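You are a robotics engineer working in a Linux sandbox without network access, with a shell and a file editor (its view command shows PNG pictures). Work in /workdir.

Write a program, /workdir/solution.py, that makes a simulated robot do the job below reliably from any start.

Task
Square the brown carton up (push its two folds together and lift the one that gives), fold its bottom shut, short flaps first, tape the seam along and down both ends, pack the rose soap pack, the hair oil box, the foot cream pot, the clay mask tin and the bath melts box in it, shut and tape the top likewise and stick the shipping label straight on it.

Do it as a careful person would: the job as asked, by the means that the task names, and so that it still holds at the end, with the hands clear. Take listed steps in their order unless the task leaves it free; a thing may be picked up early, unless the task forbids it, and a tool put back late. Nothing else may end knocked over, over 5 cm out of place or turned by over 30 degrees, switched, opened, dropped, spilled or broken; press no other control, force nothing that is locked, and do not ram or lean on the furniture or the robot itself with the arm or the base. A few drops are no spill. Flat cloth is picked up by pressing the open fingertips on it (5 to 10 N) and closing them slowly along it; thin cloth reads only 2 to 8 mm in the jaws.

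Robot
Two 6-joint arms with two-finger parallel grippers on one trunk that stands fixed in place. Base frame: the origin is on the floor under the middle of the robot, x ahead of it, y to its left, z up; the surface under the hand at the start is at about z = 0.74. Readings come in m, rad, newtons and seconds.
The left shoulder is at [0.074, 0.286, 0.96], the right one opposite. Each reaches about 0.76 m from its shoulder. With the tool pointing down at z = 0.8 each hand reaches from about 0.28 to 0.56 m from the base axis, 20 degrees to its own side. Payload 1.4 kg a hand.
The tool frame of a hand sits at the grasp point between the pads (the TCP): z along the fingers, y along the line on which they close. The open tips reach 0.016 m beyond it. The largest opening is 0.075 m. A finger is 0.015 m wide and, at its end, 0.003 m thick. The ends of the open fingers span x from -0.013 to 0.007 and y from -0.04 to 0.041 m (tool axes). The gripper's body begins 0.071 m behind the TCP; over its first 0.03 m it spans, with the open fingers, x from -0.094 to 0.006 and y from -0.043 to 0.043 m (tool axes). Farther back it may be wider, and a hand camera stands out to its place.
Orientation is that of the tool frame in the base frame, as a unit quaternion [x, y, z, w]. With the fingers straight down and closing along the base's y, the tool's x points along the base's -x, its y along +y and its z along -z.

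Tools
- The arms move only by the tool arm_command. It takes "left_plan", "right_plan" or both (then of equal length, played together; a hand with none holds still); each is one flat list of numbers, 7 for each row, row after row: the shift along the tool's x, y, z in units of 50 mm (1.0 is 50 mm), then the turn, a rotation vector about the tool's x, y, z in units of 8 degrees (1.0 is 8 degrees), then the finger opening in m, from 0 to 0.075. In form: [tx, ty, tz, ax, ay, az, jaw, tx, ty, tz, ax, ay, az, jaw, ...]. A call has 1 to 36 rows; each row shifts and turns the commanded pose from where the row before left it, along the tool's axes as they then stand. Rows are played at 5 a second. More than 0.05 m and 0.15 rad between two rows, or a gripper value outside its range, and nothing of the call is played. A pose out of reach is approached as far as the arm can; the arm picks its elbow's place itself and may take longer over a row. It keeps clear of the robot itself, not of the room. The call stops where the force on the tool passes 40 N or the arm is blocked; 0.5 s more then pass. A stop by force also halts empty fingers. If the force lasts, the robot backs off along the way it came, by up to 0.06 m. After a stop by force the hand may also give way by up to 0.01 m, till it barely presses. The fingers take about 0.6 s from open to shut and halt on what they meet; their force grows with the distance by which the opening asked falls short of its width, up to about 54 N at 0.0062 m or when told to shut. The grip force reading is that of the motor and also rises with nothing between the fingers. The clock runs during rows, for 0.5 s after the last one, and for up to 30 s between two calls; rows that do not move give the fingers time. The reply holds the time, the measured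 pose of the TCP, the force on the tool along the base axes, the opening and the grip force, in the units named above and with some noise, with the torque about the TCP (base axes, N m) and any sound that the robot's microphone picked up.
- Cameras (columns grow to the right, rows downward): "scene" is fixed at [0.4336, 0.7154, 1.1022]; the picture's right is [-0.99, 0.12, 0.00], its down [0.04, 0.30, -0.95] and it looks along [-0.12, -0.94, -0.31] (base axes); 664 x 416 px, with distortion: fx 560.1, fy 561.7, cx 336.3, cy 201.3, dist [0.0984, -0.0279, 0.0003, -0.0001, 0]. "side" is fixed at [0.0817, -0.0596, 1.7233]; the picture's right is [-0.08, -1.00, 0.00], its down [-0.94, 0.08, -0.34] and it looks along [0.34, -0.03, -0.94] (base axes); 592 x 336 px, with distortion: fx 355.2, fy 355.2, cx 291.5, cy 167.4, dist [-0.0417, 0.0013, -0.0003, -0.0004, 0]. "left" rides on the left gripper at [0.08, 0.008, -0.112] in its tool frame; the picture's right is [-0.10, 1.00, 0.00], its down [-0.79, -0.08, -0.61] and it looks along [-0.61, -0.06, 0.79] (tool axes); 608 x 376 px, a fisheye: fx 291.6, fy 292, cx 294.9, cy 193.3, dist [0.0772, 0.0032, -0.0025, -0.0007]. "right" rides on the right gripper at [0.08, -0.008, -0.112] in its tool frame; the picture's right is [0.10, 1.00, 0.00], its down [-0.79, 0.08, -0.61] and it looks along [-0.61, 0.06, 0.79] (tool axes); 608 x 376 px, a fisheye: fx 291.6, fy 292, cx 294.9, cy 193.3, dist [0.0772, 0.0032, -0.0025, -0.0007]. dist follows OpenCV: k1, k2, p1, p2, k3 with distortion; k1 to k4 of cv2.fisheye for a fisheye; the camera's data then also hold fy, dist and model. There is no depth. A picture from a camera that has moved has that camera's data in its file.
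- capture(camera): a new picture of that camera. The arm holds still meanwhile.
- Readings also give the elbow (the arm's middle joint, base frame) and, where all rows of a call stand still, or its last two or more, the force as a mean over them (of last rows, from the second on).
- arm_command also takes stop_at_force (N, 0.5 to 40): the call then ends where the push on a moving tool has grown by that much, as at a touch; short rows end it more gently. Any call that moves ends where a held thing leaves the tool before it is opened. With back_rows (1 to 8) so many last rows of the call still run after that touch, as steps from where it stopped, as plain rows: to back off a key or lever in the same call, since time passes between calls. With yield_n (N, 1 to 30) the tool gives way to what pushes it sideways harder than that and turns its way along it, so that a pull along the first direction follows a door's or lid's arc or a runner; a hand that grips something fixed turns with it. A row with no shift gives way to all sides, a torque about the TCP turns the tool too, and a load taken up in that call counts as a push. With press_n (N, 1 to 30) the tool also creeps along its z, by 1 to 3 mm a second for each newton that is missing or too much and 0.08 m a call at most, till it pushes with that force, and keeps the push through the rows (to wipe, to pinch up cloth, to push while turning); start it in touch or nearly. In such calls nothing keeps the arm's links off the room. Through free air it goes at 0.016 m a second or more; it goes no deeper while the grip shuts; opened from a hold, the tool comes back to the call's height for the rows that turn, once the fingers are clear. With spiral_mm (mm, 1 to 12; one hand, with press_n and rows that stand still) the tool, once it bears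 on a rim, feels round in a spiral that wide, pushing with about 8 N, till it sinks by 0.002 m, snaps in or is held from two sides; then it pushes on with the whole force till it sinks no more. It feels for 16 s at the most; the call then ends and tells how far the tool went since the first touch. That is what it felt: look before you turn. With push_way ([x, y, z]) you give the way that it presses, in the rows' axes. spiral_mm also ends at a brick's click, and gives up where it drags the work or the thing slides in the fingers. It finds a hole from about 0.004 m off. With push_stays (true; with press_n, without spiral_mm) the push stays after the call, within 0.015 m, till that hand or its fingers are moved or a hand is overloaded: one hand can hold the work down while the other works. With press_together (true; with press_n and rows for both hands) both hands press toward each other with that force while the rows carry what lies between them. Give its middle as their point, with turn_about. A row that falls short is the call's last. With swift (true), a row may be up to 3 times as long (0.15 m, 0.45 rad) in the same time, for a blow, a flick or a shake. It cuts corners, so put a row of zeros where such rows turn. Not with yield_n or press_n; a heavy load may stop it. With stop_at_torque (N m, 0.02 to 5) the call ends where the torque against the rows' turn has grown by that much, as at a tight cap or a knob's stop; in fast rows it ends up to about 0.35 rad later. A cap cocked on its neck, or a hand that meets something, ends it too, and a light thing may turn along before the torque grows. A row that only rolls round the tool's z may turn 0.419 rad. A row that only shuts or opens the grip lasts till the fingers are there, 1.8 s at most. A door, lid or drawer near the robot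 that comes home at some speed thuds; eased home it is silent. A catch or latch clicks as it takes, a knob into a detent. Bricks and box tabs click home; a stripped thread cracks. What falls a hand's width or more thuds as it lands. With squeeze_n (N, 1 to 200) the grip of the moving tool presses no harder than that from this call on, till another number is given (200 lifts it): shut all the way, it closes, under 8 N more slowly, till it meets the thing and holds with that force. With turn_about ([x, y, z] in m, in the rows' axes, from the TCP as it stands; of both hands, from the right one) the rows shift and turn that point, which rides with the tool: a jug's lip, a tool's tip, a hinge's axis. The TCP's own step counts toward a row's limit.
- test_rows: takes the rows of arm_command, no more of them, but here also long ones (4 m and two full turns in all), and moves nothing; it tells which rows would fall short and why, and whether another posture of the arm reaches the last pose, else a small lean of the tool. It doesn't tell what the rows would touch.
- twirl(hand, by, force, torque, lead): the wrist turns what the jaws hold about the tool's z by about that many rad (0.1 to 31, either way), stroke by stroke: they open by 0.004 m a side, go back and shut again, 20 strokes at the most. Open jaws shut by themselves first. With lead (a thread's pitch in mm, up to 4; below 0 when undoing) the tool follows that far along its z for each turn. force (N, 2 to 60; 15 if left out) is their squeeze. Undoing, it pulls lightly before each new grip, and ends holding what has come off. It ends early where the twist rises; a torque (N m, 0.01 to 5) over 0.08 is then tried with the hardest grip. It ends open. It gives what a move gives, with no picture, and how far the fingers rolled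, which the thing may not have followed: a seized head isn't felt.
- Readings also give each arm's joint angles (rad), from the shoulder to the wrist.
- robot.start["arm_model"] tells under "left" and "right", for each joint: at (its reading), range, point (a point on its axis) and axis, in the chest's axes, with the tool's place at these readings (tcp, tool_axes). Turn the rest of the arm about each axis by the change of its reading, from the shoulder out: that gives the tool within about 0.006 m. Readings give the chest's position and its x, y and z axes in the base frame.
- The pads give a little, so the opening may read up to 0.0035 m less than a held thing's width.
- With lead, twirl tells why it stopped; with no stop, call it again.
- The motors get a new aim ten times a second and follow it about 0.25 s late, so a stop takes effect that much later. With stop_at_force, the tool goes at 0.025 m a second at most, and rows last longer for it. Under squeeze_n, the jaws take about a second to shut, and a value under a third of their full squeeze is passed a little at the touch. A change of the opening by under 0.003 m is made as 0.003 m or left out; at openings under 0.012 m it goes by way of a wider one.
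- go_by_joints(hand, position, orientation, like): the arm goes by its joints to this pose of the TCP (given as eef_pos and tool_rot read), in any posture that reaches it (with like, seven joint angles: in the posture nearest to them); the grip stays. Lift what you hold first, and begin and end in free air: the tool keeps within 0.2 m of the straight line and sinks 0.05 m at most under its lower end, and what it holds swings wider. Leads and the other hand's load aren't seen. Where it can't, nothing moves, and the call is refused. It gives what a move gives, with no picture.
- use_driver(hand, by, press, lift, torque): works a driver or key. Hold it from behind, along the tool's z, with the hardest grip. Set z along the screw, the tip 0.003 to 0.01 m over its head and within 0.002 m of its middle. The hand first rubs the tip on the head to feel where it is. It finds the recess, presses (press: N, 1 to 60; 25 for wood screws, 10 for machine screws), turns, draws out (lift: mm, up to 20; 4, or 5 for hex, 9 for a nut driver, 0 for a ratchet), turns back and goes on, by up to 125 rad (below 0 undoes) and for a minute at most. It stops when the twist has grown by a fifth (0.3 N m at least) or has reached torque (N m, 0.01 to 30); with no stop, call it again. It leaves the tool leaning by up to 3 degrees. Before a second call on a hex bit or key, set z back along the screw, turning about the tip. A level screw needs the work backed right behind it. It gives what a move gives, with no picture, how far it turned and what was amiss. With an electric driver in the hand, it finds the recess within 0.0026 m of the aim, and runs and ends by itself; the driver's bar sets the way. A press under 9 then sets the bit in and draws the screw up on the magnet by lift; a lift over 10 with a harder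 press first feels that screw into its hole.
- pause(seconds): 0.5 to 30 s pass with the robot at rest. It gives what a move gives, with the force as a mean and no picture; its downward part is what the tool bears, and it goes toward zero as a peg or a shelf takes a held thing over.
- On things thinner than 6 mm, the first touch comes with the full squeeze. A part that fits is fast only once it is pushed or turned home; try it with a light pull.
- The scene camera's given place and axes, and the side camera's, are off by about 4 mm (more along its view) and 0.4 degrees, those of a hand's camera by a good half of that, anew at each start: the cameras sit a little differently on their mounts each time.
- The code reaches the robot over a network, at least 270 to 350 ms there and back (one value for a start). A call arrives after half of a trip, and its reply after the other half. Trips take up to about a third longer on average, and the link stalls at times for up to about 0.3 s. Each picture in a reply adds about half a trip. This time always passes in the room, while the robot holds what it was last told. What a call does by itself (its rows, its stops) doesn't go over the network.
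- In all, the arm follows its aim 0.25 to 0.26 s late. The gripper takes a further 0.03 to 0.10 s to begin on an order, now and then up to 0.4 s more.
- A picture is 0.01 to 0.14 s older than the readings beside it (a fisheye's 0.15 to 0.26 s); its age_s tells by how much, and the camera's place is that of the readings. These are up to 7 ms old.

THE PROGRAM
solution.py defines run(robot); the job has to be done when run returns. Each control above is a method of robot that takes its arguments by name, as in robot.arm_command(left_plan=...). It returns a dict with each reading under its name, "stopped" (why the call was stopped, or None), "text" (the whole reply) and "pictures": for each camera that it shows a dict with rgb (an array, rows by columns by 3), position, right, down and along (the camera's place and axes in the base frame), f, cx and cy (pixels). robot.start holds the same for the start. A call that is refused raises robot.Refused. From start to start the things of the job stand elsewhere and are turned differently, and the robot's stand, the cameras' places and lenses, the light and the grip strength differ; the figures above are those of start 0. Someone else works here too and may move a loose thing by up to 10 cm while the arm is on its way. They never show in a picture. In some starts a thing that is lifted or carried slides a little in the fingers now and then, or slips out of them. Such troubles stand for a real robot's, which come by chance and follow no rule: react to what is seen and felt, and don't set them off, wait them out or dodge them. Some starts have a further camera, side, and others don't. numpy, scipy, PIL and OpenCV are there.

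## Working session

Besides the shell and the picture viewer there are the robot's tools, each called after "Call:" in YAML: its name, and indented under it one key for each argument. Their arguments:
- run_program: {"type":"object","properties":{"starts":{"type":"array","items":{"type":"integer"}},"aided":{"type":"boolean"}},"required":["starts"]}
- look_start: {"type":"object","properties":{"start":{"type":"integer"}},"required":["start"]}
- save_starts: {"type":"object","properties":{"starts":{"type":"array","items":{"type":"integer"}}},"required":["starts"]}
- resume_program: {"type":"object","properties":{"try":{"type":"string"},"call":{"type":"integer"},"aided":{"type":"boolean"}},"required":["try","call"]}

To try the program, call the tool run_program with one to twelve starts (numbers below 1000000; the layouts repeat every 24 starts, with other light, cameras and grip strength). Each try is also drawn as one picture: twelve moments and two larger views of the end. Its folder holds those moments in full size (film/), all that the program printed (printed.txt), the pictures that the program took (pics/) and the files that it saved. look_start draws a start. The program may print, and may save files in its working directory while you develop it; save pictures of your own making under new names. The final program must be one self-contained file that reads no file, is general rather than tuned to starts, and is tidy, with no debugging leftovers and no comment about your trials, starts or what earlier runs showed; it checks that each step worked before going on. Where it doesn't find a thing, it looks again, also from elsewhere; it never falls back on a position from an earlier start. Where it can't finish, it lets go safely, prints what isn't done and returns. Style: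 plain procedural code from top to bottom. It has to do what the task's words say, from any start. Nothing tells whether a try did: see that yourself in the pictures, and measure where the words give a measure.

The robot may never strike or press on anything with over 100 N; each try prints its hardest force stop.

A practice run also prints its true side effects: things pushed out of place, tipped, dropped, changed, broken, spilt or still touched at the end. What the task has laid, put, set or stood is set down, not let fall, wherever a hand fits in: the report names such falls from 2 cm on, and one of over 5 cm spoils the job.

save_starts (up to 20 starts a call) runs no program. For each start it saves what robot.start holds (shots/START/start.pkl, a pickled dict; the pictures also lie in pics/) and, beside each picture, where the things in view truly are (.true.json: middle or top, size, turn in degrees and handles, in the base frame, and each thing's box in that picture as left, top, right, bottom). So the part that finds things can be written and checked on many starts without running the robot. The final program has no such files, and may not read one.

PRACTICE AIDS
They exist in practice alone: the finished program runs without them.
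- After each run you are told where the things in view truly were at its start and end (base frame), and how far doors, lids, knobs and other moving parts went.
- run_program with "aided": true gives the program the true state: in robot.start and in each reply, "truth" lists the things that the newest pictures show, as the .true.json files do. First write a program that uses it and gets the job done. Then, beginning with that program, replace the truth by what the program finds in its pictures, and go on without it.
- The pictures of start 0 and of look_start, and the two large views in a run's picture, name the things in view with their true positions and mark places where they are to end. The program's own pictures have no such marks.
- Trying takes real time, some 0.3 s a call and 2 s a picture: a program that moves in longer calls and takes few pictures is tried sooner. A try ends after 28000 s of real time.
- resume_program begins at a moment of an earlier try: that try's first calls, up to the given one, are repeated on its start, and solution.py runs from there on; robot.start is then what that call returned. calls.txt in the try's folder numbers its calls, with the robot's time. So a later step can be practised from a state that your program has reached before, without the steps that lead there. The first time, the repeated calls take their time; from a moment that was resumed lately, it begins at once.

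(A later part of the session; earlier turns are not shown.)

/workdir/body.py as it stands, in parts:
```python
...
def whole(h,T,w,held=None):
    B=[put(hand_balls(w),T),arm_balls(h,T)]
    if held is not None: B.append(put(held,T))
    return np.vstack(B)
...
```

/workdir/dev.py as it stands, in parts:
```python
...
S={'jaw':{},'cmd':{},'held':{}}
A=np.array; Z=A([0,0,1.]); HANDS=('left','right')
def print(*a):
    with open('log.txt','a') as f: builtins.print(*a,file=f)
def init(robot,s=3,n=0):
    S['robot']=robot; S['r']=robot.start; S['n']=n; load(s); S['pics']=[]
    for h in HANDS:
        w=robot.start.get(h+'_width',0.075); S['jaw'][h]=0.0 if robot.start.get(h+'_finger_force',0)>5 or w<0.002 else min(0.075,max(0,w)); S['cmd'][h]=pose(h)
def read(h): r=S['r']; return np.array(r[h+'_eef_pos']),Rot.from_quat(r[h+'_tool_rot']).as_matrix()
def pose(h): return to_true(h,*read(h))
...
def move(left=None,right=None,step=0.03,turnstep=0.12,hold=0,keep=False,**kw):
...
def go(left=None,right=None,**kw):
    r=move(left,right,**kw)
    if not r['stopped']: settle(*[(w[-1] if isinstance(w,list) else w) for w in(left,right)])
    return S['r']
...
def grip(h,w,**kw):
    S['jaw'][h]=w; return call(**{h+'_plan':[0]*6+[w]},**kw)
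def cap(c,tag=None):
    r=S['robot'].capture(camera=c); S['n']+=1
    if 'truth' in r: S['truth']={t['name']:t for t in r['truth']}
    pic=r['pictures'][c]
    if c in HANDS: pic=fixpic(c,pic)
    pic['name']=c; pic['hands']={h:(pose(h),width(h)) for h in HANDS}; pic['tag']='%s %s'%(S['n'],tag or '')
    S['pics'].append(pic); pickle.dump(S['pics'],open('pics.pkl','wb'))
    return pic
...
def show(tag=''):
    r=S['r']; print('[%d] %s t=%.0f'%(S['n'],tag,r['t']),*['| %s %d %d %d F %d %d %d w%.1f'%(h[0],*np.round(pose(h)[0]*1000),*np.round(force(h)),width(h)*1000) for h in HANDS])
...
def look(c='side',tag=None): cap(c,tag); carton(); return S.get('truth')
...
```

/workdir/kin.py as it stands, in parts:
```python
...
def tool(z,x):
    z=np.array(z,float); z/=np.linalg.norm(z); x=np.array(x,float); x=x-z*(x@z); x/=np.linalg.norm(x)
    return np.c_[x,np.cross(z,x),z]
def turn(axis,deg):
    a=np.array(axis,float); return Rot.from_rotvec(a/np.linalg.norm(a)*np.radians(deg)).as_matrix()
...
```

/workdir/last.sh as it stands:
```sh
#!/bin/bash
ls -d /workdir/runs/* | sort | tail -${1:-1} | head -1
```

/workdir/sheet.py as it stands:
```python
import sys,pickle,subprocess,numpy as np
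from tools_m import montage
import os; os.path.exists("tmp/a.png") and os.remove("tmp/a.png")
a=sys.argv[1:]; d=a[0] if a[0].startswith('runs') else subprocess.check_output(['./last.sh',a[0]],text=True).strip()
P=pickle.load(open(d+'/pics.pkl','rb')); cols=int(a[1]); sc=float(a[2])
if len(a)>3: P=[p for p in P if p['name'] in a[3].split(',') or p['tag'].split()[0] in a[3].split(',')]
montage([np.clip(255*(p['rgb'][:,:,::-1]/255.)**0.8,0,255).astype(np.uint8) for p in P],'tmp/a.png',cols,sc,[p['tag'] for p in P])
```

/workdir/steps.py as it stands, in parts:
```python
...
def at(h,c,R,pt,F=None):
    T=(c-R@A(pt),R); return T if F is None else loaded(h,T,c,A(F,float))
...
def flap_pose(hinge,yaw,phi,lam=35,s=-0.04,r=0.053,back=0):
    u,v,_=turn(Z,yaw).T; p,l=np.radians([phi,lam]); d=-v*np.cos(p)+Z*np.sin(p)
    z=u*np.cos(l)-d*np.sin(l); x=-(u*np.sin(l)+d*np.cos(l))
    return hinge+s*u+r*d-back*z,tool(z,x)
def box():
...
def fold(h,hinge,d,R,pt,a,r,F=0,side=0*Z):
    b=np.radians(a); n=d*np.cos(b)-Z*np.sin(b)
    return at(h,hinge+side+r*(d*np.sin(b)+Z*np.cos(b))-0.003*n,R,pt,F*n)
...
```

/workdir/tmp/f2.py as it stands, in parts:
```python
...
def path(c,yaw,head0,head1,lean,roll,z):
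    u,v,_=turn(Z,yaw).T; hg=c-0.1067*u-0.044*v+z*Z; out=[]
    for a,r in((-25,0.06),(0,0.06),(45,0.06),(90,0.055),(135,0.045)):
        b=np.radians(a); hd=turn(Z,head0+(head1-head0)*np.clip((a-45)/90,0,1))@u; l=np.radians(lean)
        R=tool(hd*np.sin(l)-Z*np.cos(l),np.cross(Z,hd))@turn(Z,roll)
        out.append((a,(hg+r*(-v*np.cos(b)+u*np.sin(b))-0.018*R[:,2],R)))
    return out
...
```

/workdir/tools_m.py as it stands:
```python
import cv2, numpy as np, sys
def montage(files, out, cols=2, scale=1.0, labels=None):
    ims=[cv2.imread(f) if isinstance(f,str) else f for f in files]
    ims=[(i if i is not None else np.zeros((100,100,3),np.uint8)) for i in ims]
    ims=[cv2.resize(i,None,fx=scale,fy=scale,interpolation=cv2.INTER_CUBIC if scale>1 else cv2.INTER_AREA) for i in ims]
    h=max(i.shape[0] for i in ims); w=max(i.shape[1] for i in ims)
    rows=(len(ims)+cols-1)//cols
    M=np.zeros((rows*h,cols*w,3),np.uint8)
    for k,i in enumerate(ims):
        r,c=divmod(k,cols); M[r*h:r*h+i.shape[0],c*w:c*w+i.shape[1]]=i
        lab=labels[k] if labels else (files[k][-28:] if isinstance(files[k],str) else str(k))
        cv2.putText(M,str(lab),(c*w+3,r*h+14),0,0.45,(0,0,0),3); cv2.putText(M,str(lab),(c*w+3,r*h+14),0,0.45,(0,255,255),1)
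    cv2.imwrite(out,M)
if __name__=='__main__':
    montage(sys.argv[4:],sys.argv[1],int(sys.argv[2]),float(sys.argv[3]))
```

```bash
cd /workdir; awk '{print $1,$2,$4}' runs/038_start3/calls.txt | sed -n 188,206p | tr '\n' ';'; cat >> steps.py <<'E'
def chord(c,yaw,top,dz=0,sv=-0.026,su=0.0,lean=39):
    u,v,_=turn(Z,yaw).T; l=np.radians(lean); R=tool(-u*np.sin(l)-Z*np.cos(l),-u)
    return at('right',c+(su-0.055)*u+sv*v+(top+0.002+dz)*Z,R,[-0.008,0,0.016])
def far_pinch(c,yaw,top,a,back=0,lam=20):
    return flap_pose(c+0.0767*turn(Z,yaw)[:,1]+(top+0.004)*Z,yaw,90-a,lam=lam,s=-0.092,r=0.047,back=back)
E
cat > tmp/t.py <<'E'
import sys; sys.path.insert(0,'/workdir')
from steps import *
for c,yaw in (([0.39,-0.171,0],-56),([0.33,-0.1,0],-56),([0.5,-0.25,0],-56),([0.33,-0.25,0],-56),([0.5,-0.1,0],-56)):
  for top in(0.908,0.836):
    c=A(c); T=chord(c,yaw,top); print(c,top,np.degrees(ik('right',*T)[0]).round(),round(ik('right',*T)[1],2),round(ik('right',*chord(c,yaw,top,0.09))[1],2),end=' | ')
    for a in(0,48,70):
        U=far_pinch(c,yaw,top,a); print(round(ik('left',*U)[1],2),round(gap(whole('left',U,0.003),whole('right',T,0)),3),end='  ')
    print(round(ik('left',*far_pinch(c,yaw,top,0,0.04))[1],2))
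E
python3 tmp/t.py
```

```text
188 252.9 capture;189 254.7 arm_command;190 255.0 capture;191 257.5 arm_command;192 258.6 arm_command;193 259.6 arm_command;194 263.0 arm_command;195 264.0 arm_command;196 265.3 arm_command;197 266.4 arm_command;198 267.4 arm_command;199 267.7 capture;200 269.8 arm_command;201 270.1 capture;202 271.6 arm_command;203 271.9 capture;204 273.5 arm_command;205 273.9 capture;206 275.3 arm_command;Traceback (most recent call last):
  File "/workdir/tmp/t.py", line 5, in <module>
    c=A(c); T=chord(c,yaw,top); print(c,top,np.degrees(ik('right',*T)[0]).round(),round(ik('right',*T)[1],2),round(ik('right',*chord(c,yaw,top,0.09))[1],2),end=' | ')
                                ~~~~~^^^^^^^^^^^^^^^^^^^^^^^^^^^^^^^^^^^^^^^^^^^^^^^^^^^^^^^^^^^^^^^^^^^^^^^^^^^^^^^^^^^^^^^^^^^^^^^^^^^^^^^^^^^^^^^^^^^^^^^^^^^^^^^^^
TypeError: print() got an unexpected keyword argument 'end'
```

```bash
cd /workdir; sed -i '2a from builtins import print' tmp/t.py; python3 tmp/t.py; awk '{print $1,$2,$4}' runs/038_start3/calls.txt | sed -n 160,190p | tr '\n' ';'
```

```text
[ 0.39  -0.171  0.   ] 0.908 [ 7. 30. 95. 75. 56. 56.] 0.22 -0.11 | 0.87 0.083  0.72 0.051  0.37 0.035  0.75
[ 0.39  -0.171  0.   ] 0.836 [  7.  37. 102.  62.  56.  56.] 0.46 0.16 | 0.76 0.083  0.41 0.051  0.11 0.035  0.62
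[ 0.33 -0.1   0.  ] 0.908 [ 21.  19. 111.  61.  52.  73.] 0.47 0.12 | 0.52 0.083  0.36 0.051  0.19 0.035  0.44
[ 0.33 -0.1   0.  ] 0.836 [ 21.  27. 117.  46.  52.  73.] 0.73 0.4 | 0.38 0.083  0.19 0.051  -0.21 0.035  0.27
[ 0.5  -0.25  0.  ] 0.908 [ -5.  61.  42. 104.  61.  44.] -0.28 -0.7 | 0.79 0.083  0.95 0.051  0.67 0.035  1.03
[ 0.5  -0.25  0.  ] 0.836 [-5. 63. 53. 90. 61. 44.] -0.04 -0.37 | 0.92 0.083  0.75 0.051  0.49 0.035  1.04
[ 0.33 -0.25  0.  ] 0.908 [ -7.  20. 111.  77.  62.  42.] 0.18 -0.16 | 0.96 0.083  0.83 0.051  0.53 0.035  0.83
[ 0.33 -0.25  0.  ] 0.836 [ -7.  29. 117.  62.  62.  42.] 0.45 0.12 | 0.81 0.083  0.57 0.051  0.31 0.035  0.7
[ 0.5 -0.1  0. ] 0.908 [14. 60. 42. 94. 54. 64.] -0.1 -0.52 | 1.01 0.083  0.73 0.051  0.37 0.035  0.96
[ 0.5 -0.1  0. ] 0.836 [14. 63. 53. 80. 54. 64.] 0.14 -0.19 | 0.95 0.083  0.45 0.051  0.12 0.035  0.9
160 191.2 arm_command;161 191.5 capture;162 192.0 capture;163 193.7 arm_command;164 194.7 arm_command;165 195.7 arm_command;166 197.8 arm_command;167 199.3 arm_command;168 199.6 capture;169 201.0 arm_command;170 202.2 arm_command;171 202.6 capture;172 204.8 arm_command;173 205.9 arm_command;174 206.9 arm_command;175 208.2 arm_command;176 209.4 arm_command;177 210.4 arm_command;178 213.4 arm_command;179 213.8 capture;180 216.5 arm_command;181 216.8 capture;182 218.6 arm_command;183 218.9 capture;184 219.4 capture;185 250.4 pause;186 250.7 capture;187 252.6 arm_command;188 252.9 capture;189 254.7 arm_command;190 255.0 capture;
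```

```bash
cd /workdir; python3 - <<'E'
s=open('steps.py').read()
s=s.replace("def chord(c,yaw,top,dz=0,sv=-0.026,su=0.0,lean=39):","def chord(c,yaw,top,dz=0,sv=-0.008,su=0.0,lean=39,out=15):")
s=s.replace("R=tool(-u*np.sin(l)-Z*np.cos(l),-u)\n    return at('right',c+(su","R=turn(u,out)@tool(-u*np.sin(l)-Z*np.cos(l),-u); sv-=dz*np.tan(np.radians(out))*0.5\n    return at('right',c+(su")
open('steps.py','w').write(s)
E
python3 tmp/t.py; cat > solution.py <<'E'
import sys; sys.path.insert(0,'/workdir')
from steps import *
def run(robot):
    init(robot,n=190); S['jaw']['right']=S['jaw']['left']=0; top=0.908; c,yaw=box(); u,v,_=turn(Z,yaw).T
    go(left=[(pose('left')[0]-0.06*u,pose('left')[1]),far_pinch(c,yaw,top,0,0.06)+(0.04,)])
    go(right=chord(c,yaw,top,0.055)); cap('right'); go(right=chord(c,yaw,top,0.0),step=0.015); show('chord'); look(); cap('scene'); cap('left')
    go(left=far_pinch(c,yaw,top,-8)); grip('left',0); show('pinch'); look()
    for a in(15,30,42):
        move(left=far_pinch(c,yaw,top,a),keep=True); show('roll %d'%a); look()
    cap('scene'); move(right=[chord(c,yaw,top,0.03,-0.015),chord(c,yaw,top,0.07,-0.015,0.06),chord(c,yaw,top,0.09,-0.015,0.18)]); show('out'); look()
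    for a in(55,68):
        move(left=far_pinch(c,yaw,top,a),keep=True); show('roll %d'%a); look()
    cap('scene')
E
```

```text
[ 0.39  -0.171  0.   ] 0.908 [  6.  25. 103.  62.  49.  53.] 0.46 0.13 | 0.87 0.079  0.72 0.043  0.37 0.028  0.75
[ 0.39  -0.171  0.   ] 0.836 [  6.  33. 109.  47.  49.  53.] 0.71 0.4 | 0.76 0.079  0.41 0.043  0.11 0.028  0.62
[ 0.33 -0.1   0.  ] 0.908 [ 20.  13. 119.  45.  49.  72.] 0.76 0.39 | 0.52 0.079  0.36 0.043  0.19 0.028  0.44
[ 0.33 -0.1   0.  ] 0.836 [ 20.  23. 126.  28.  49.  72.] 0.8 0.68 | 0.38 0.079  0.19 0.043  -0.21 0.028  0.27
[ 0.5  -0.25  0.  ] 0.908 [-6. 53. 56. 89. 52. 39.] -0.02 -0.38 | 0.79 0.079  0.95 0.043  0.67 0.028  1.03
[ 0.5  -0.25  0.  ] 0.836 [-6. 57. 65. 76. 52. 39.] 0.21 -0.06 | 0.92 0.079  0.75 0.043  0.49 0.028  1.04
[ 0.33 -0.25  0.  ] 0.908 [ -9.  16. 116.  69.  53.  35.] 0.34 -0.02 | 0.96 0.079  0.83 0.043  0.53 0.028  0.83
[ 0.33 -0.25  0.  ] 0.836 [ -9.  26. 122.  53.  53.  35.] 0.62 0.26 | 0.81 0.079  0.57 0.043  0.31 0.028  0.7
[ 0.5 -0.1  0. ] 0.908 [13. 50. 61. 72. 49. 63.] 0.28 -0.06 | 1.01 0.079  0.73 0.043  0.37 0.028  0.96
[ 0.5 -0.1  0. ] 0.836 [13. 55. 69. 59. 49. 63.] 0.47 0.25 | 0.95 0.079  0.45 0.043  0.12 0.028  0.9
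```

Call:
resume_program:
  try: "038_start3"
  call: 190
  aided: true

```text
start 3: the program ran to its end; ended at 288 s after 32 calls; force stops 0; side effects: order carton back bottom is still touched; order carton front bottom is still touched; picture: runs/039_start3/film.png
truly, at the start (base frame, m): brown carton middle [0.375, -0.105, 0.742], turned -90.0 degrees; rose soap pack middle [0.257, 0.204, 0.754], turned 66.0 degrees; brown carton inside top [0.333, -0.105, 0.818], turned -90.0 degrees; hair oil box middle [0.394, 0.24, 0.757], turned -119.0 degrees; foot cream pot middle [0.347, 0.14, 0.759], turned 87.0 degrees; clay mask tin middle [0.451, 0.057, 0.754], turned 37.0 degrees; bath melts box middle [0.544, 0.042, 0.758], turned -46.0 degrees; shipping label middle [0.522, 0.182, 0.815], turned -78.0 degrees; purple face cloth middle [0.302, 0.435, 0.768], its own corners [[0.325, 0.547, 0.743], [0.36, 0.43, 0.745], [0.268, 0.32, 0.743], [0.366, 0.452, 0.786]], 21% lying open; brown carton left bottom flap middle [0.293, -0.075, 0.748], turned to 0.0 degrees (shut 90.0, open 0.0); brown carton front bottom flap middle [0.289, -0.105, 0.742], turned to 0.0 degrees (shut 90.0, open 0.0); brown carton left wall middle [0.375, -0.075, 0.748], turned to 2.0 degrees (shut 90.0, open 0.0); brown carton back bottom flap middle [0.289, -0.255, 0.751], turned to 0.0 degrees (shut 90.0, open 0.0); brown carton left top flap middle [0.457, -0.075, 0.748], turned to 0.0 degrees (shut 90.0, open 0.0); brown carton back wall middle [0.375, -0.255, 0.751], turned to 178.0 degrees (shut 90.0, open 0.0); brown carton front top flap middle [0.461, -0.105, 0.742], turned to 0.0 degrees (shut 90.0, open 0.0)
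truly, at the end (base frame, m): brown carton middle [0.306, -0.2, 0.866], turned -57.0 degrees; rose soap pack middle [0.257, 0.204, 0.754], turned 66.0 degrees; brown carton inside top [0.368, -0.16, 0.912], turned -57.0 degrees; hair oil box middle [0.394, 0.24, 0.757], turned -119.0 degrees; foot cream pot middle [0.347, 0.14, 0.759], turned 87.0 degrees; clay mask tin middle [0.451, 0.057, 0.754], turned 37.0 degrees; bath melts box middle [0.544, 0.042, 0.758], turned -46.0 degrees; shipping label middle [0.522, 0.182, 0.815], turned -78.0 degrees; brown carton left bottom flap middle [0.331, -0.105, 0.915], turned to 86.5 degrees (shut 90.0, open 0.0); brown carton back bottom flap middle [0.407, -0.142, 0.939], turned to 61.3 degrees (shut 90.0, open 0.0); brown carton front bottom flap middle [0.297, -0.204, 0.951], turned to -6.7 degrees (shut 90.0, open 0.0); brown carton right bottom flap middle [0.408, -0.219, 0.916], turned to 89.0 degrees (shut 90.0, open 0.0); brown carton left wall middle [0.315, -0.072, 0.868], turned to 87.4 degrees (shut 90.0, open 0.0); brown carton back wall middle [0.439, -0.123, 0.875], turned to 92.6 degrees (shut 90.0, open 0.0); brown carton right wall middle [0.43, -0.252, 0.872], turned to 87.4 degrees (shut 90.0, open 0.0); brown carton left top flap middle [0.32, -0.07, 0.786], turned to -0.0 degrees (shut 90.0, open 0.0)
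truly, parts that move: brown carton left bottom flap turns from 90 (shut) to 0 (open) degrees: 0 at the start, 0 to 121.5 on the way, 86.5 at the end; brown carton front bottom flap turns from 90 (shut) to 0 (open) degrees: 0 at the start, -6.7 to 0.2 on the way, -6.7 at the end; brown carton left wall turns from 90 (shut) to 0 (open) degrees: 2 at the start, 2 to 91.4 on the way, 87.4 at the end; brown carton back bottom flap turns from 90 (shut) to 0 (open) degrees: 0 at the start, -9.7 to 61.3 on the way, 61.3 at the end; brown carton left top flap turns from 90 (shut) to 0 (open) degrees: 0 at the start, 0 to 0 on the way, -0 at the end; brown carton back wall turns from 90 (shut) to 0 (open) degrees: 178 at the start, 88.6 to 178 on the way, 92.6 at the end; brown carton front top flap turns from 90 (shut) to 0 (open) degrees: 0 at the start, 0 to 1 on the way, 0.3 at the end; brown carton right bottom flap turns from 90 (shut) to 0 (open) degrees: 1.6 at the start, 1.3 to 128.2 on the way, 89 at the end
```

```bash
cd /workdir; cat $(./last.sh)/log.txt; python3 sheet.py 1 3 0.8 scene,left,right
```

```text
   carton [0.326, -0.214, 0.864] -56.0 90 bB=-9 fB=0 lB=73 rB=77 rT=0 bW=92 lW=87 rW=87
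   box [ 0.39  -0.171  0.864] -56.0
   unreachable right [ 0.345 -0.14   0.982] [11. 34. 56. 96. 76.  9.] -0.14
   unreachable right [ 0.345 -0.14   0.982] [11. 34. 56. 96. 76.  9.] -0.14
   unreachable right [ 0.345 -0.14   0.982] [10. 33. 59. 95. 74. 12.] -0.12
   unreachable right [ 0.351 -0.136  0.927] [11. 32. 62. 90. 79.  5.] -0.04
   unreachable right [ 0.351 -0.136  0.927] [12. 31. 63. 89. 79.  5.] -0.02
[201] chord t=270 | l 374 -8 986 F -1 0 2 w40.0 | r 351 -134 928 F -2 0 3 w0.0
   carton [0.303, -0.187, 0.864] -63.0 90 bB=-9 fB=0 lB=87 rB=110 fT=1 bW=88 lW=91 rW=91
[207] pinch t=275 | l 405 -51 960 F -3 3 1 w2.9 | r 352 -134 929 F -1 -3 4 w0.0
   carton [0.301, -0.191, 0.864] -59.0 90 bB=-8 fB=0 lB=88 rB=109 fT=0 bW=92 lW=87 rW=87
[209] roll 15 t=277 | l 389 -64 961 F 2 1 0 w2.9 | r 353 -135 929 F -1 -2 4 w0.0
   carton [0.301, -0.193, 0.865] -59.0 90 bB=12 fB=0 lB=88 rB=108 fT=0 bW=92 lW=87 rW=87
[211] roll 30 t=279 | l 379 -70 957 F -2 4 4 w2.9 | r 353 -135 929 F -1 -3 4 w0.0
   carton [0.301, -0.194, 0.865] -58.0 90 bB=27 fB=0 lB=89 rB=108 fT=0 bW=92 lW=87 rW=87
[213] roll 42 t=281 | l 372 -75 952 F -5 7 5 w2.9 | r 353 -135 929 F 2 -5 5 w0.0
   carton [0.302, -0.194, 0.866] -58.0 90 bB=39 fB=0 lB=89 rB=108 fT=0 bW=92 lW=87 rW=87
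   unreachable right [ 0.371 -0.195  0.997] [-4. 31. 79. 92. 52. 42.] -0.06
   unreachable right [ 0.436 -0.296  1.017] [-16.  66.  14. 130.  57.  28.] -0.73
[216] out t=284 | l 375 -75 955 F -1 2 2 w2.6 | r 370 -181 990 F -3 2 -1 w0.0
   carton [0.311, -0.198, 0.865] -56.0 88 bB=37 fB=0 lB=82 rB=88 lT=0 bW=92 lW=87 rW=87
[218] roll 55 t=286 | l 368 -82 947 F 1 0 3 w2.6 | r 368 -181 991 F -3 1 0 w0.0
   carton [0.309, -0.199, 0.865] -57.0 88 bB=50 fB=0 lB=84 rB=88 lT=0 bW=92 lW=87 rW=87
[220] roll 68 t=287 | l 363 -85 940 F -2 2 7 w2.9 | r 368 -182 991 F -3 1 -1 w0.0
   carton [0.306, -0.2, 0.866] -57.0 87 bB=61 fB=-6 lB=86 rB=89 lT=0 bW=92 lW=87 rW=87
```

View /workdir/tmp/a.png

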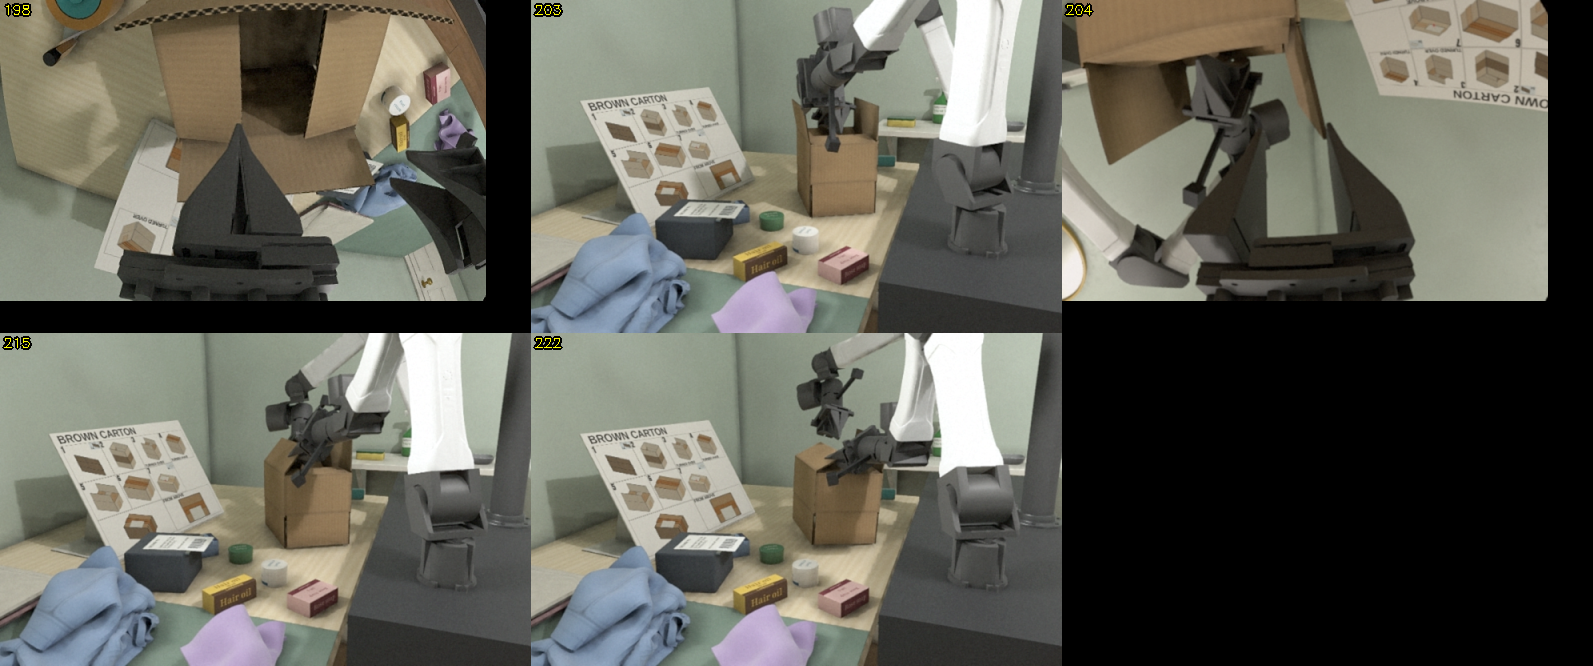

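```bash
cd /workdir; python3 - <<'E'
s=open('steps.py').read()
s=s.replace("def far_pinch(c,yaw,top,a,back=0,lam=20):","def far_pinch(c,yaw,top,a,back=0,lam=15):").replace("s=-0.092,r=0.047","s=-0.095,r=0.047")
s=s.replace("lean=39,out=15","lean=35,out=20")
s+='''def straddle(c,yaw,top,dz,s=-0.08,lean=55,F=None):
    u,v,_=turn(Z,yaw).T; R=tool(np.tan(np.radians(lean))*u-Z,-u)
    return at('left',c+s*u+(top+0.006+dz)*Z,R,[0.007,0,0.016],F)
'''
open('steps.py','w').write(s)
E
cat > solution.py <<'E'
import sys; sys.path.insert(0,'/workdir')
from steps import *
def run(robot):
    init(robot,n=190); S['jaw']['right']=S['jaw']['left']=0; top=0.908; c,yaw=box(); u,v,_=turn(Z,yaw).T
    go(left=[(pose('left')[0]-0.06*u,pose('left')[1]),far_pinch(c,yaw,top,0,0.06)+(0.04,)])
    go(left=far_pinch(c,yaw,top,-8)); grip('left',0); show('pinch'); look()
    go(right=[chord(c,yaw,top,0.07,su=0.03),chord(c,yaw,top,0.05)]); look(); go(right=chord(c,yaw,top,0.0),step=0.015); show('chord'); look(); cap('scene'); cap('left')
    move(left=far_pinch(c,yaw,top,45),keep=True); show('roll'); look()
    RR=tool(-Z+0.9*v,-v); hr=c-0.0767*v+0.912*Z
    def near(a,r,F):
        k=np.clip(a/30-1,0,2)/2
        return fold('right',hr,v,RR,[0.007*k-0.008*(1-k),0,0.016],a,r,F,(-0.02+0.06*k)*u)
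    move(right=[chord(c,yaw,top,0.03,-0.012),chord(c,yaw,top,0.095,-0.012,0.02,out=35)]); show('out'); look()
    move(left=far_pinch(c,yaw,top,60),keep=True); show('roll'); look()
    go(right=[near(-25,0.11,0),near(-25,0.065,0)]); look()
    for aa in(((0,1),(15,3)),((30,4),),((45,5),),((60,5),),((75,6),),((92,10),)):
        move(right=[near(a,0.06,F) for a,F in aa],step=0.015,keep=True); show('arc %d'%aa[-1][0]); look()
    cap('scene'); grip('left',0.015); move(left=far_pinch(c,yaw,top,50,0.05)); look()
    go(left=[straddle(c,yaw,top,0.08,-0.13)+(0.05,),straddle(c,yaw,top,0.07,-0.07)]); 
    T=straddle(c,yaw,top,0.06,-0.07); move(left=[(T[0]+0.03*v,T[1]),(T[0]+0.02*v-0.02*Z,T[1]),straddle(c,yaw,top,0,-0.07,F=-20*Z)],step=0.015); show('straddle'); look()
    move(right=[near(80,0.06,0),near(40,0.1,0)]); show(); look(); cap('scene'); cap('right'); cap('left')
E
```

```text
(no output)
```

Call:
resume_program:
  try: "038_start3"
  call: 190
  aided: true

```text
start 3: the program ran to its end; ended at 318 s after 54 calls; force stops 0; side effects: order carton left bottom is still touched; order carton back bottom is still touched; order carton front bottom is still touched; picture: runs/040_start3/film.png
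truly, at the start (base frame, m): brown carton middle [0.375, -0.105, 0.742], turned -90.0 degrees; rose soap pack middle [0.257, 0.204, 0.754], turned 66.0 degrees; brown carton inside top [0.333, -0.105, 0.818], turned -90.0 degrees; hair oil box middle [0.394, 0.24, 0.757], turned -119.0 degrees; foot cream pot middle [0.347, 0.14, 0.759], turned 87.0 degrees; clay mask tin middle [0.451, 0.057, 0.754], turned 37.0 degrees; bath melts box middle [0.544, 0.042, 0.758], turned -46.0 degrees; shipping label middle [0.522, 0.182, 0.815], turned -78.0 degrees; purple face cloth middle [0.302, 0.435, 0.768], its own corners [[0.325, 0.547, 0.743], [0.36, 0.43, 0.745], [0.268, 0.32, 0.743], [0.366, 0.452, 0.786]], 21% lying open; brown carton left bottom flap middle [0.293, -0.075, 0.748], turned to 0.0 degrees (shut 90.0, open 0.0); brown carton front bottom flap middle [0.289, -0.105, 0.742], turned to 0.0 degrees (shut 90.0, open 0.0); brown carton left wall middle [0.375, -0.075, 0.748], turned to 2.0 degrees (shut 90.0, open 0.0); brown carton back bottom flap middle [0.289, -0.255, 0.751], turned to 0.0 degrees (shut 90.0, open 0.0); brown carton left top flap middle [0.457, -0.075, 0.748], turned to 0.0 degrees (shut 90.0, open 0.0); brown carton back wall middle [0.375, -0.255, 0.751], turned to 178.0 degrees (shut 90.0, open 0.0); brown carton front top flap middle [0.461, -0.105, 0.742], turned to 0.0 degrees (shut 90.0, open 0.0)
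truly, at the end (base frame, m): brown carton middle [0.356, -0.145, 0.864], turned -28.0 degrees; rose soap pack middle [0.257, 0.204, 0.754], turned 66.0 degrees; brown carton inside top [0.392, -0.077, 0.906], turned -28.0 degrees; hair oil box middle [0.394, 0.24, 0.757], turned -119.0 degrees; foot cream pot middle [0.347, 0.14, 0.759], turned 87.0 degrees; clay mask tin middle [0.451, 0.057, 0.754], turned 37.0 degrees; bath melts box middle [0.544, 0.042, 0.758], turned -46.0 degrees; shipping label middle [0.522, 0.182, 0.815], turned -78.0 degrees; brown carton left bottom flap middle [0.329, -0.044, 0.896], turned to 109.3 degrees (shut 90.0, open 0.0); brown carton front bottom flap middle [0.353, -0.151, 0.95], turned to -9.3 degrees (shut 90.0, open 0.0); brown carton left wall middle [0.297, -0.028, 0.864], turned to 90.4 degrees (shut 90.0, open 0.0); brown carton back bottom flap middle [0.409, -0.043, 0.912], turned to 90.4 degrees (shut 90.0, open 0.0); brown carton right bottom flap middle [0.452, -0.109, 0.908], turned to 90.3 degrees (shut 90.0, open 0.0); brown carton back wall middle [0.426, -0.009, 0.864], turned to 89.6 degrees (shut 90.0, open 0.0); brown carton front top flap middle [0.356, -0.146, 0.778], turned to -0.3 degrees (shut 90.0, open 0.0); brown carton left top flap middle [0.297, -0.028, 0.781], turned to -0.0 degrees (shut 90.0, open 0.0)
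truly, parts that move: brown carton left bottom flap turns from 90 (shut) to 0 (open) degrees: 0 at the start, 0 to 109.3 on the way, 109.3 at the end; brown carton front bottom flap turns from 90 (shut) to 0 (open) degrees: 0 at the start, -9.3 to 10.1 on the way, -9.3 at the end; brown carton left wall turns from 90 (shut) to 0 (open) degrees: 2 at the start, 2 to 90.5 on the way, 90.4 at the end; brown carton back bottom flap turns from 90 (shut) to 0 (open) degrees: 0 at the start, -9.3 to 90.4 on the way, 90.4 at the end; brown carton left top flap turns from 90 (shut) to 0 (open) degrees: 0 at the start, 0 to 0 on the way, -0 at the end; brown carton back wall turns from 90 (shut) to 0 (open) degrees: 178 at the start, 89.5 to 178 on the way, 89.6 at the end; brown carton front top flap turns from 90 (shut) to 0 (open) degrees: 0 at the start, -12.2 to 1.3 on the way, -0.3 at the end; brown carton right bottom flap turns from 90 (shut) to 0 (open) degrees: 77.4 at the start, 77.3 to 94 on the way, 90.3 at the end
```

```bash
cd /workdir; cat $(./last.sh)/log.txt; python3 sheet.py 1 3 0.8 scene,left,right
```

```text
   carton [0.326, -0.214, 0.864] -56.0 90 bB=-9 fB=0 lB=73 rB=77 rT=0 bW=92 lW=87 rW=87
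   box [ 0.39  -0.171  0.864] -56.0
[198] pinch t=265 | l 405 -48 957 F 2 -2 0 w2.6 | r 416 -208 1027 F -3 -1 -1 w0.0
   carton [0.325, -0.214, 0.864] -55.0 90 bB=-9 fB=0 lB=73 rB=77 lT=0 bW=92 lW=87 rW=87
   unreachable right [ 0.355 -0.167  0.997] [ 9. 32. 57. 95. 76.  7.] -0.11
   unreachable right [ 0.341 -0.141  0.977] [11. 31. 61. 91. 77.  6.] -0.06
   unreachable right [ 0.341 -0.141  0.977] [11. 30. 61. 91. 79.  4.] -0.05
   carton [0.325, -0.214, 0.864] -56.0 90 bB=-9 fB=0 lB=73 rB=77 lT=0 bW=92 lW=87 rW=87
[205] chord t=274 | l 403 -48 956 F 1 0 0 w2.6 | r 349 -135 928 F -4 0 3 w0.0
   carton [0.316, -0.211, 0.864] -58.0 90 bB=-8 fB=-1 lB=92 rB=93 lT=0 bW=92 lW=87 rW=87
[209] roll t=278 | l 368 -71 946 F -1 1 3 w2.6 | r 349 -134 929 F -2 0 2 w0.0
   carton [0.316, -0.216, 0.864] -57.0 90 bB=41 fB=-1 lB=91 rB=94 lT=0 bW=92 lW=87 rW=87
[211] out t=280 | l 370 -70 948 F 1 0 4 w2.6 | r 333 -176 1015 F 2 0 1 w0.0
   carton [0.319, -0.216, 0.865] -56.0 89 bB=41 fB=-1 lB=83 rB=88 bT=-1 lT=0 bW=92 lW=87
[213] roll t=282 | l 363 -76 938 F 0 0 4 w2.6 | r 331 -176 1017 F 3 0 0 w0.0
   carton [0.318, -0.217, 0.864] -56.0 89 bB=57 fB=-1 lB=85 rB=88 bT=-1 lT=0 bW=92 lW=87
   carton [0.319, -0.216, 0.864] -56.0 89 bB=57 fB=-1 lB=86 rB=88 bT=-1 lT=0 bW=92 lW=87
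[219] arc 15 t=291 | l 367 -69 937 F 2 1 2 w2.6 | r 310 -203 976 F -4 -4 -2 w0.0
   carton [0.33, -0.211, 0.864] -53.0 90 bB=58 fB=4 lB=86 rB=88 lT=0 bW=92 lW=87 rW=87
[221] arc 30 t=293 | l 370 -65 937 F 2 3 1 w2.6 | r 317 -197 968 F -5 -4 -1 w0.0
   carton [0.337, -0.207, 0.864] -52.0 90 bB=58 fB=6 lB=86 rB=88 lT=0 bW=92 lW=87 rW=87
[223] arc 45 t=295 | l 372 -62 936 F 3 4 2 w2.6 | r 332 -207 957 F -6 -3 0 w0.0
   carton [0.343, -0.204, 0.864] -50.0 90 bB=58 fB=7 lB=86 rB=88 lT=0 bW=92 lW=87 rW=87
[225] arc 60 t=297 | l 373 -59 936 F 4 4 2 w2.6 | r 345 -215 943 F -7 -4 0 w0.0
   carton [0.348, -0.201, 0.864] -49.0 90 bB=59 fB=7 lB=86 rB=88 lT=0 bW=92 lW=87 rW=87
[227] arc 75 t=298 | l 375 -56 936 F 5 4 1 w2.6 | r 356 -220 930 F -8 -3 3 w0.0
   carton [0.353, -0.199, 0.864] -48.0 90 bB=59 fB=10 lB=86 rB=88 fT=-1 bW=92 lW=87 rW=87
[229] arc 92 t=300 | l 378 -50 936 F 6 6 1 w2.6 | r 366 -220 918 F -11 -3 19 w0.0
   carton [0.362, -0.193, 0.863] -46.0 89 bB=59 fB=9 lB=86 rB=88 fT=-12 bW=92 lW=87 rW=87
   carton [0.366, -0.188, 0.864] -25.0 90 bB=41 fB=1 lB=83 rB=88 fT=0 bW=92 lW=87 rW=87
[238] straddle t=313 | l 334 -90 900 F -1 2 15 w49.6 | r 377 -224 916 F -1 0 0 w0.0
   carton [0.356, -0.146, 0.864] -28.0 90 bB=90 fB=-9 lB=109 rB=90 fT=0 lT=0 bW=89 lW=90
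[240]  t=315 | l 333 -91 899 F 0 1 13 w49.6 | r 365 -179 996 F 0 1 -2 w0.0
   carton [0.356, -0.145, 0.864] -28.0 90 bB=90 fB=-9 lB=109 rB=90 fT=0 lT=0 bW=89 lW=90
```

View /workdir/tmp/a.png

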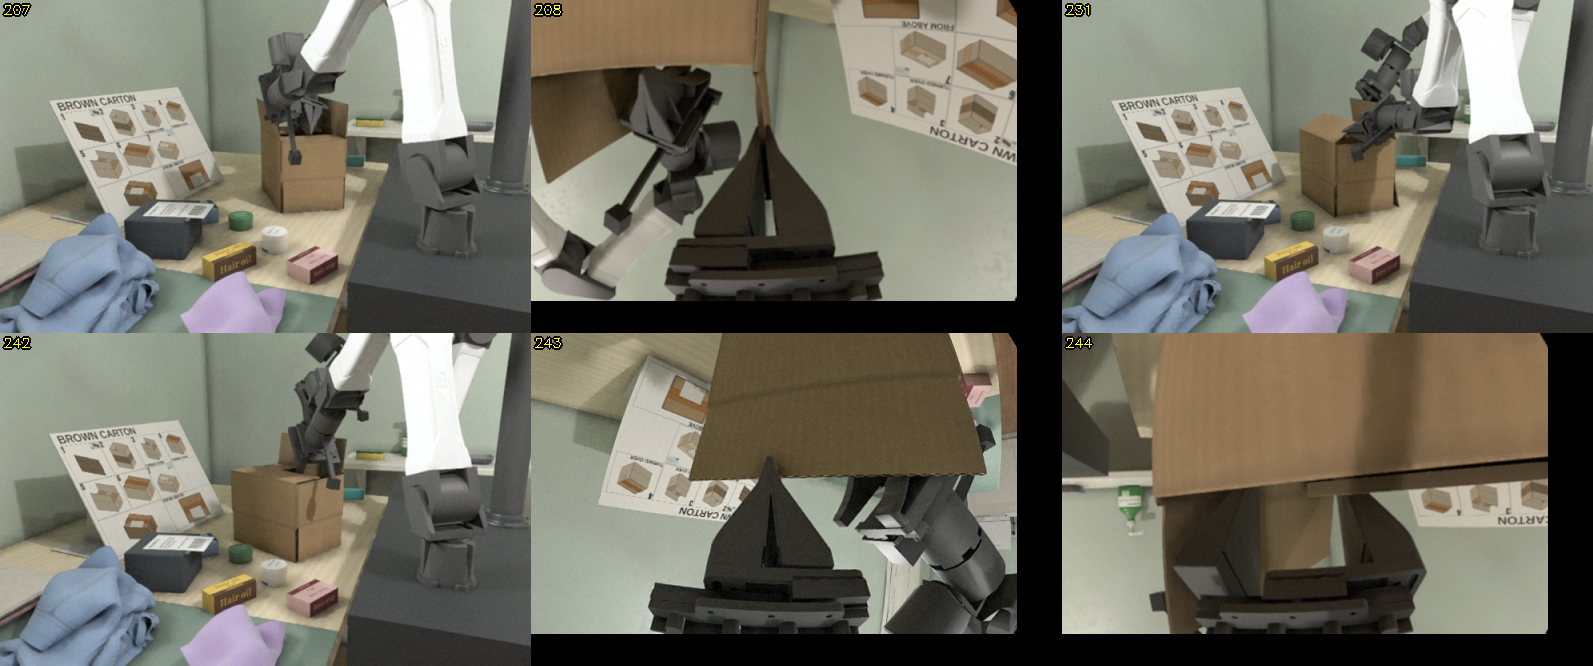

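```bash
cd /workdir; cat >> steps.py <<'E'
def near_left(c,yaw,top,a,r=0.052,F=0,s=-0.07,lean=55,w=0.05):
    u,v,_=turn(Z,yaw).T; R=tool(np.tan(np.radians(lean))*u-Z,-u)
    return fold('left',c-0.0767*v+(top+0.004)*Z,v,R,[0.007,-w/2,0.016],a,r,F,s*u)+(w,)
def far_right(c,yaw,top,a,r=0.045,F=0,s=0.02,out=12):
    u,v,_=turn(Z,yaw).T; R=tool(np.tan(np.radians(out))*v-Z,-v)
    return fold('right',c+0.0767*v+(top+0.004)*Z,-v,R,[0,0,0.016],a,r,F,s*u)
E
cat > solution.py <<'E'
import sys; sys.path.insert(0,'/workdir')
from steps import *
def run(robot):
    init(robot,n=213); S['jaw']['right']=S['jaw']['left']=0; top=0.908; c,yaw=box(); u,v,_=turn(Z,yaw).T
    T=far_right(c,yaw,top,50); go(right=[(T[0]+0.03*Z,T[1]),T]); move(right=far_right(c,yaw,top,60),keep=True); show('on'); look()
    grip('left',0.012); move(left=far_pinch(c,yaw,top,60,0.05)); look()
    move(right=[far_right(c,yaw,top,75,F=5),far_right(c,yaw,top,90,F=20)],keep=True,step=0.01); show('down'); c,yaw=box(); cap('scene')
    T=near_left(c,yaw,top,-15); go(left=[(T[0]+0.06*Z-0.04*u,T[1],0.05),(T[0]+0.035*Z,T[1]),T]); look()
    for aa in(((0,1),(15,2)),((30,3),),((45,4),),((60,5),),((75,6),),((90,20),)):
        move(left=[near_left(c,yaw,top,a,F=F) for a,F in aa],step=0.015,keep=True); show('arc %d'%aa[-1][0]); look()
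    T=far_right(c,yaw,top,90); move(right=(T[0]+0.08*Z,T[1])); show(); c,yaw=box(); cap('scene'); cap('right'); cap('left')
E
```

```text
(no output)
```

Call:
resume_program:
  try: "040_start3"
  call: 213
  aided: true

```text
start 3: the program ran to its end; ended at 317 s after 32 calls; force stops 0; side effects: order carton is still touched; order carton left bottom is still touched; order carton front bottom is still touched; picture: runs/041_start3/film.png
truly, at the start (base frame, m): brown carton middle [0.375, -0.105, 0.742], turned -90.0 degrees; rose soap pack middle [0.257, 0.204, 0.754], turned 66.0 degrees; brown carton inside top [0.333, -0.105, 0.818], turned -90.0 degrees; hair oil box middle [0.394, 0.24, 0.757], turned -119.0 degrees; foot cream pot middle [0.347, 0.14, 0.759], turned 87.0 degrees; clay mask tin middle [0.451, 0.057, 0.754], turned 37.0 degrees; bath melts box middle [0.544, 0.042, 0.758], turned -46.0 degrees; shipping label middle [0.522, 0.182, 0.815], turned -78.0 degrees; purple face cloth middle [0.302, 0.435, 0.768], its own corners [[0.325, 0.547, 0.743], [0.36, 0.43, 0.745], [0.268, 0.32, 0.743], [0.366, 0.452, 0.786]], 21% lying open; brown carton left bottom flap middle [0.293, -0.075, 0.748], turned to 0.0 degrees (shut 90.0, open 0.0); brown carton front bottom flap middle [0.289, -0.105, 0.742], turned to 0.0 degrees (shut 90.0, open 0.0); brown carton left wall middle [0.375, -0.075, 0.748], turned to 2.0 degrees (shut 90.0, open 0.0); brown carton back bottom flap middle [0.289, -0.255, 0.751], turned to 0.0 degrees (shut 90.0, open 0.0); brown carton left top flap middle [0.457, -0.075, 0.748], turned to 0.0 degrees (shut 90.0, open 0.0); brown carton back wall middle [0.375, -0.255, 0.751], turned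 to 178.0 degrees (shut 90.0, open 0.0); brown carton front top flap middle [0.461, -0.105, 0.742], turned to 0.0 degrees (shut 90.0, open 0.0)
truly, at the end (base frame, m): brown carton middle [0.332, -0.201, 0.864], turned -57.0 degrees; rose soap pack middle [0.257, 0.204, 0.754], turned 66.0 degrees; brown carton inside top [0.397, -0.159, 0.904], turned -57.0 degrees; hair oil box middle [0.394, 0.24, 0.757], turned -119.0 degrees; foot cream pot middle [0.347, 0.14, 0.759], turned 87.0 degrees; clay mask tin middle [0.451, 0.057, 0.754], turned 37.0 degrees; bath melts box middle [0.544, 0.042, 0.758], turned -46.0 degrees; shipping label middle [0.522, 0.182, 0.815], turned -78.0 degrees; brown carton left bottom flap middle [0.358, -0.1, 0.888], turned to 118.2 degrees (shut 90.0, open 0.0); brown carton left wall middle [0.341, -0.072, 0.862], turned to 87.8 degrees (shut 90.0, open 0.0); brown carton front bottom flap middle [0.335, -0.199, 0.95], turned to 1.8 degrees (shut 90.0, open 0.0); brown carton back bottom flap middle [0.44, -0.138, 0.932], turned to 53.1 degrees (shut 90.0, open 0.0); brown carton right bottom flap middle [0.437, -0.218, 0.907], turned to 88.7 degrees (shut 90.0, open 0.0); brown carton left top flap middle [0.339, -0.072, 0.78], turned to -0.0 degrees (shut 90.0, open 0.0); brown carton front top flap middle [0.328, -0.203, 0.778], turned to -4.8 degrees (shut 90.0, open 0.0); brown carton right wall middle [0.456, -0.251, 0.862], turned to 87.8 degrees (shut 90.0, open 0.0)
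truly, parts that move: brown carton left bottom flap turns from 90 (shut) to 0 (open) degrees: 0 at the start, 0 to 118.2 on the way, 118.2 at the end; brown carton front bottom flap turns from 90 (shut) to 0 (open) degrees: 0 at the start, -1.3 to 10.2 on the way, 1.8 at the end; brown carton left wall turns from 90 (shut) to 0 (open) degrees: 2 at the start, 2 to 87.8 on the way, 87.8 at the end; brown carton back bottom flap turns from 90 (shut) to 0 (open) degrees: 0 at the start, -9.3 to 90.3 on the way, 53.1 at the end; brown carton left top flap turns from 90 (shut) to 0 (open) degrees: 0 at the start, 0 to 0 on the way, -0 at the end; brown carton back wall turns from 90 (shut) to 0 (open) degrees: 178 at the start, 92.3 to 178 on the way, 92.5 at the end; brown carton front top flap turns from 90 (shut) to 0 (open) degrees: 0 at the start, -4.8 to 1.3 on the way, -4.8 at the end; brown carton right bottom flap turns from 90 (shut) to 0 (open) degrees: 77.4 at the start, 77.3 to 94 on the way, 88.7 at the end
```

```bash
cd /workdir; cat $(./last.sh)/log.txt; python3 sheet.py 1 3 0.8 scene,left,right
```

```text
   carton [0.318, -0.217, 0.864] -56.0 89 bB=57 fB=-1 lB=85 rB=88 bT=-1 lT=0 bW=92 lW=87
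   box [ 0.383 -0.175  0.865] -56.0
[218] on t=290 | l 363 -75 936 F 2 -3 1 w2.6 | r 431 -169 956 F 2 3 12 w0.0
   carton [0.318, -0.216, 0.864] -56.0 90 bB=58 fB=-1 lB=86 rB=88 lT=0 bW=92 lW=87 rW=87
   carton [0.314, -0.218, 0.864] -55.0 90 bB=58 fB=-1 lB=86 rB=88 lT=0 bW=92 lW=87 rW=87
[223] down t=295 | l 320 -45 939 F 2 -2 -3 w12.5 | r 420 -176 929 F 0 2 26 w0.0
   carton [0.312, -0.22, 0.864] -55.0 90 bB=90 fB=-1 lB=90 rB=90 bT=-2 bW=92 lW=87 rW=87
   box [ 0.374 -0.177  0.864] -55.0
   carton [0.312, -0.22, 0.864] -55.0 90 bB=90 fB=-1 lB=90 rB=90 bT=-2 bW=92 lW=87 rW=87
[229] arc 15 t=303 | l 297 -140 977 F 0 -5 2 w49.9 | r 422 -174 929 F -1 2 24 w0.0
   carton [0.315, -0.217, 0.864] -55.0 90 bB=90 fB=2 lB=90 rB=90 bT=1 bW=92 lW=87 rW=87
[231] arc 30 t=305 | l 305 -135 974 F -2 -5 3 w49.9 | r 426 -172 929 F 0 3 23 w0.0
   carton [0.319, -0.215, 0.864] -55.0 90 bB=90 fB=7 lB=90 rB=90 bT=4 bW=92 lW=87 rW=87
[233] arc 45 t=306 | l 312 -131 969 F -4 -4 5 w50.2 | r 429 -170 928 F 2 4 24 w0.0
   carton [0.323, -0.212, 0.864] -55.0 90 bB=90 fB=9 lB=90 rB=90 bT=8 bW=92 lW=87 rW=87
[235] arc 60 t=308 | l 317 -128 960 F -5 -4 6 w50.2 | r 434 -167 928 F 1 4 19 w0.0
   carton [0.328, -0.208, 0.863] -55.0 90 bB=90 fB=10 lB=90 rB=90 bT=12 bW=92 lW=87 rW=87
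[237] arc 75 t=310 | l 318 -126 944 F -6 -4 7 w50.2 | r 438 -165 928 F 2 3 19 w0.0
   carton [0.331, -0.206, 0.863] -55.0 91 bB=90 fB=8 lB=90 rB=90 bT=14 bW=92 lW=87 rW=87
[239] arc 90 t=312 | l 309 -110 903 F -6 1 19 w50.2 | r 442 -163 928 F 4 3 16 w0.0
   carton [0.333, -0.2, 0.863] -57.0 91 bB=90 fB=1 lB=118 rB=90 lT=0 bW=92 lW=87 rW=87
[241]  t=314 | l 308 -111 902 F -5 0 16 w49.9 | r 396 -183 998 F -4 -1 -2 w0.0
   carton [0.332, -0.201, 0.864] -57.0 91 bB=53 fB=1 lB=118 rB=88 fT=-4 lT=0 lW=87 rW=87
   box [ 0.397 -0.16   0.862] -57.0
```

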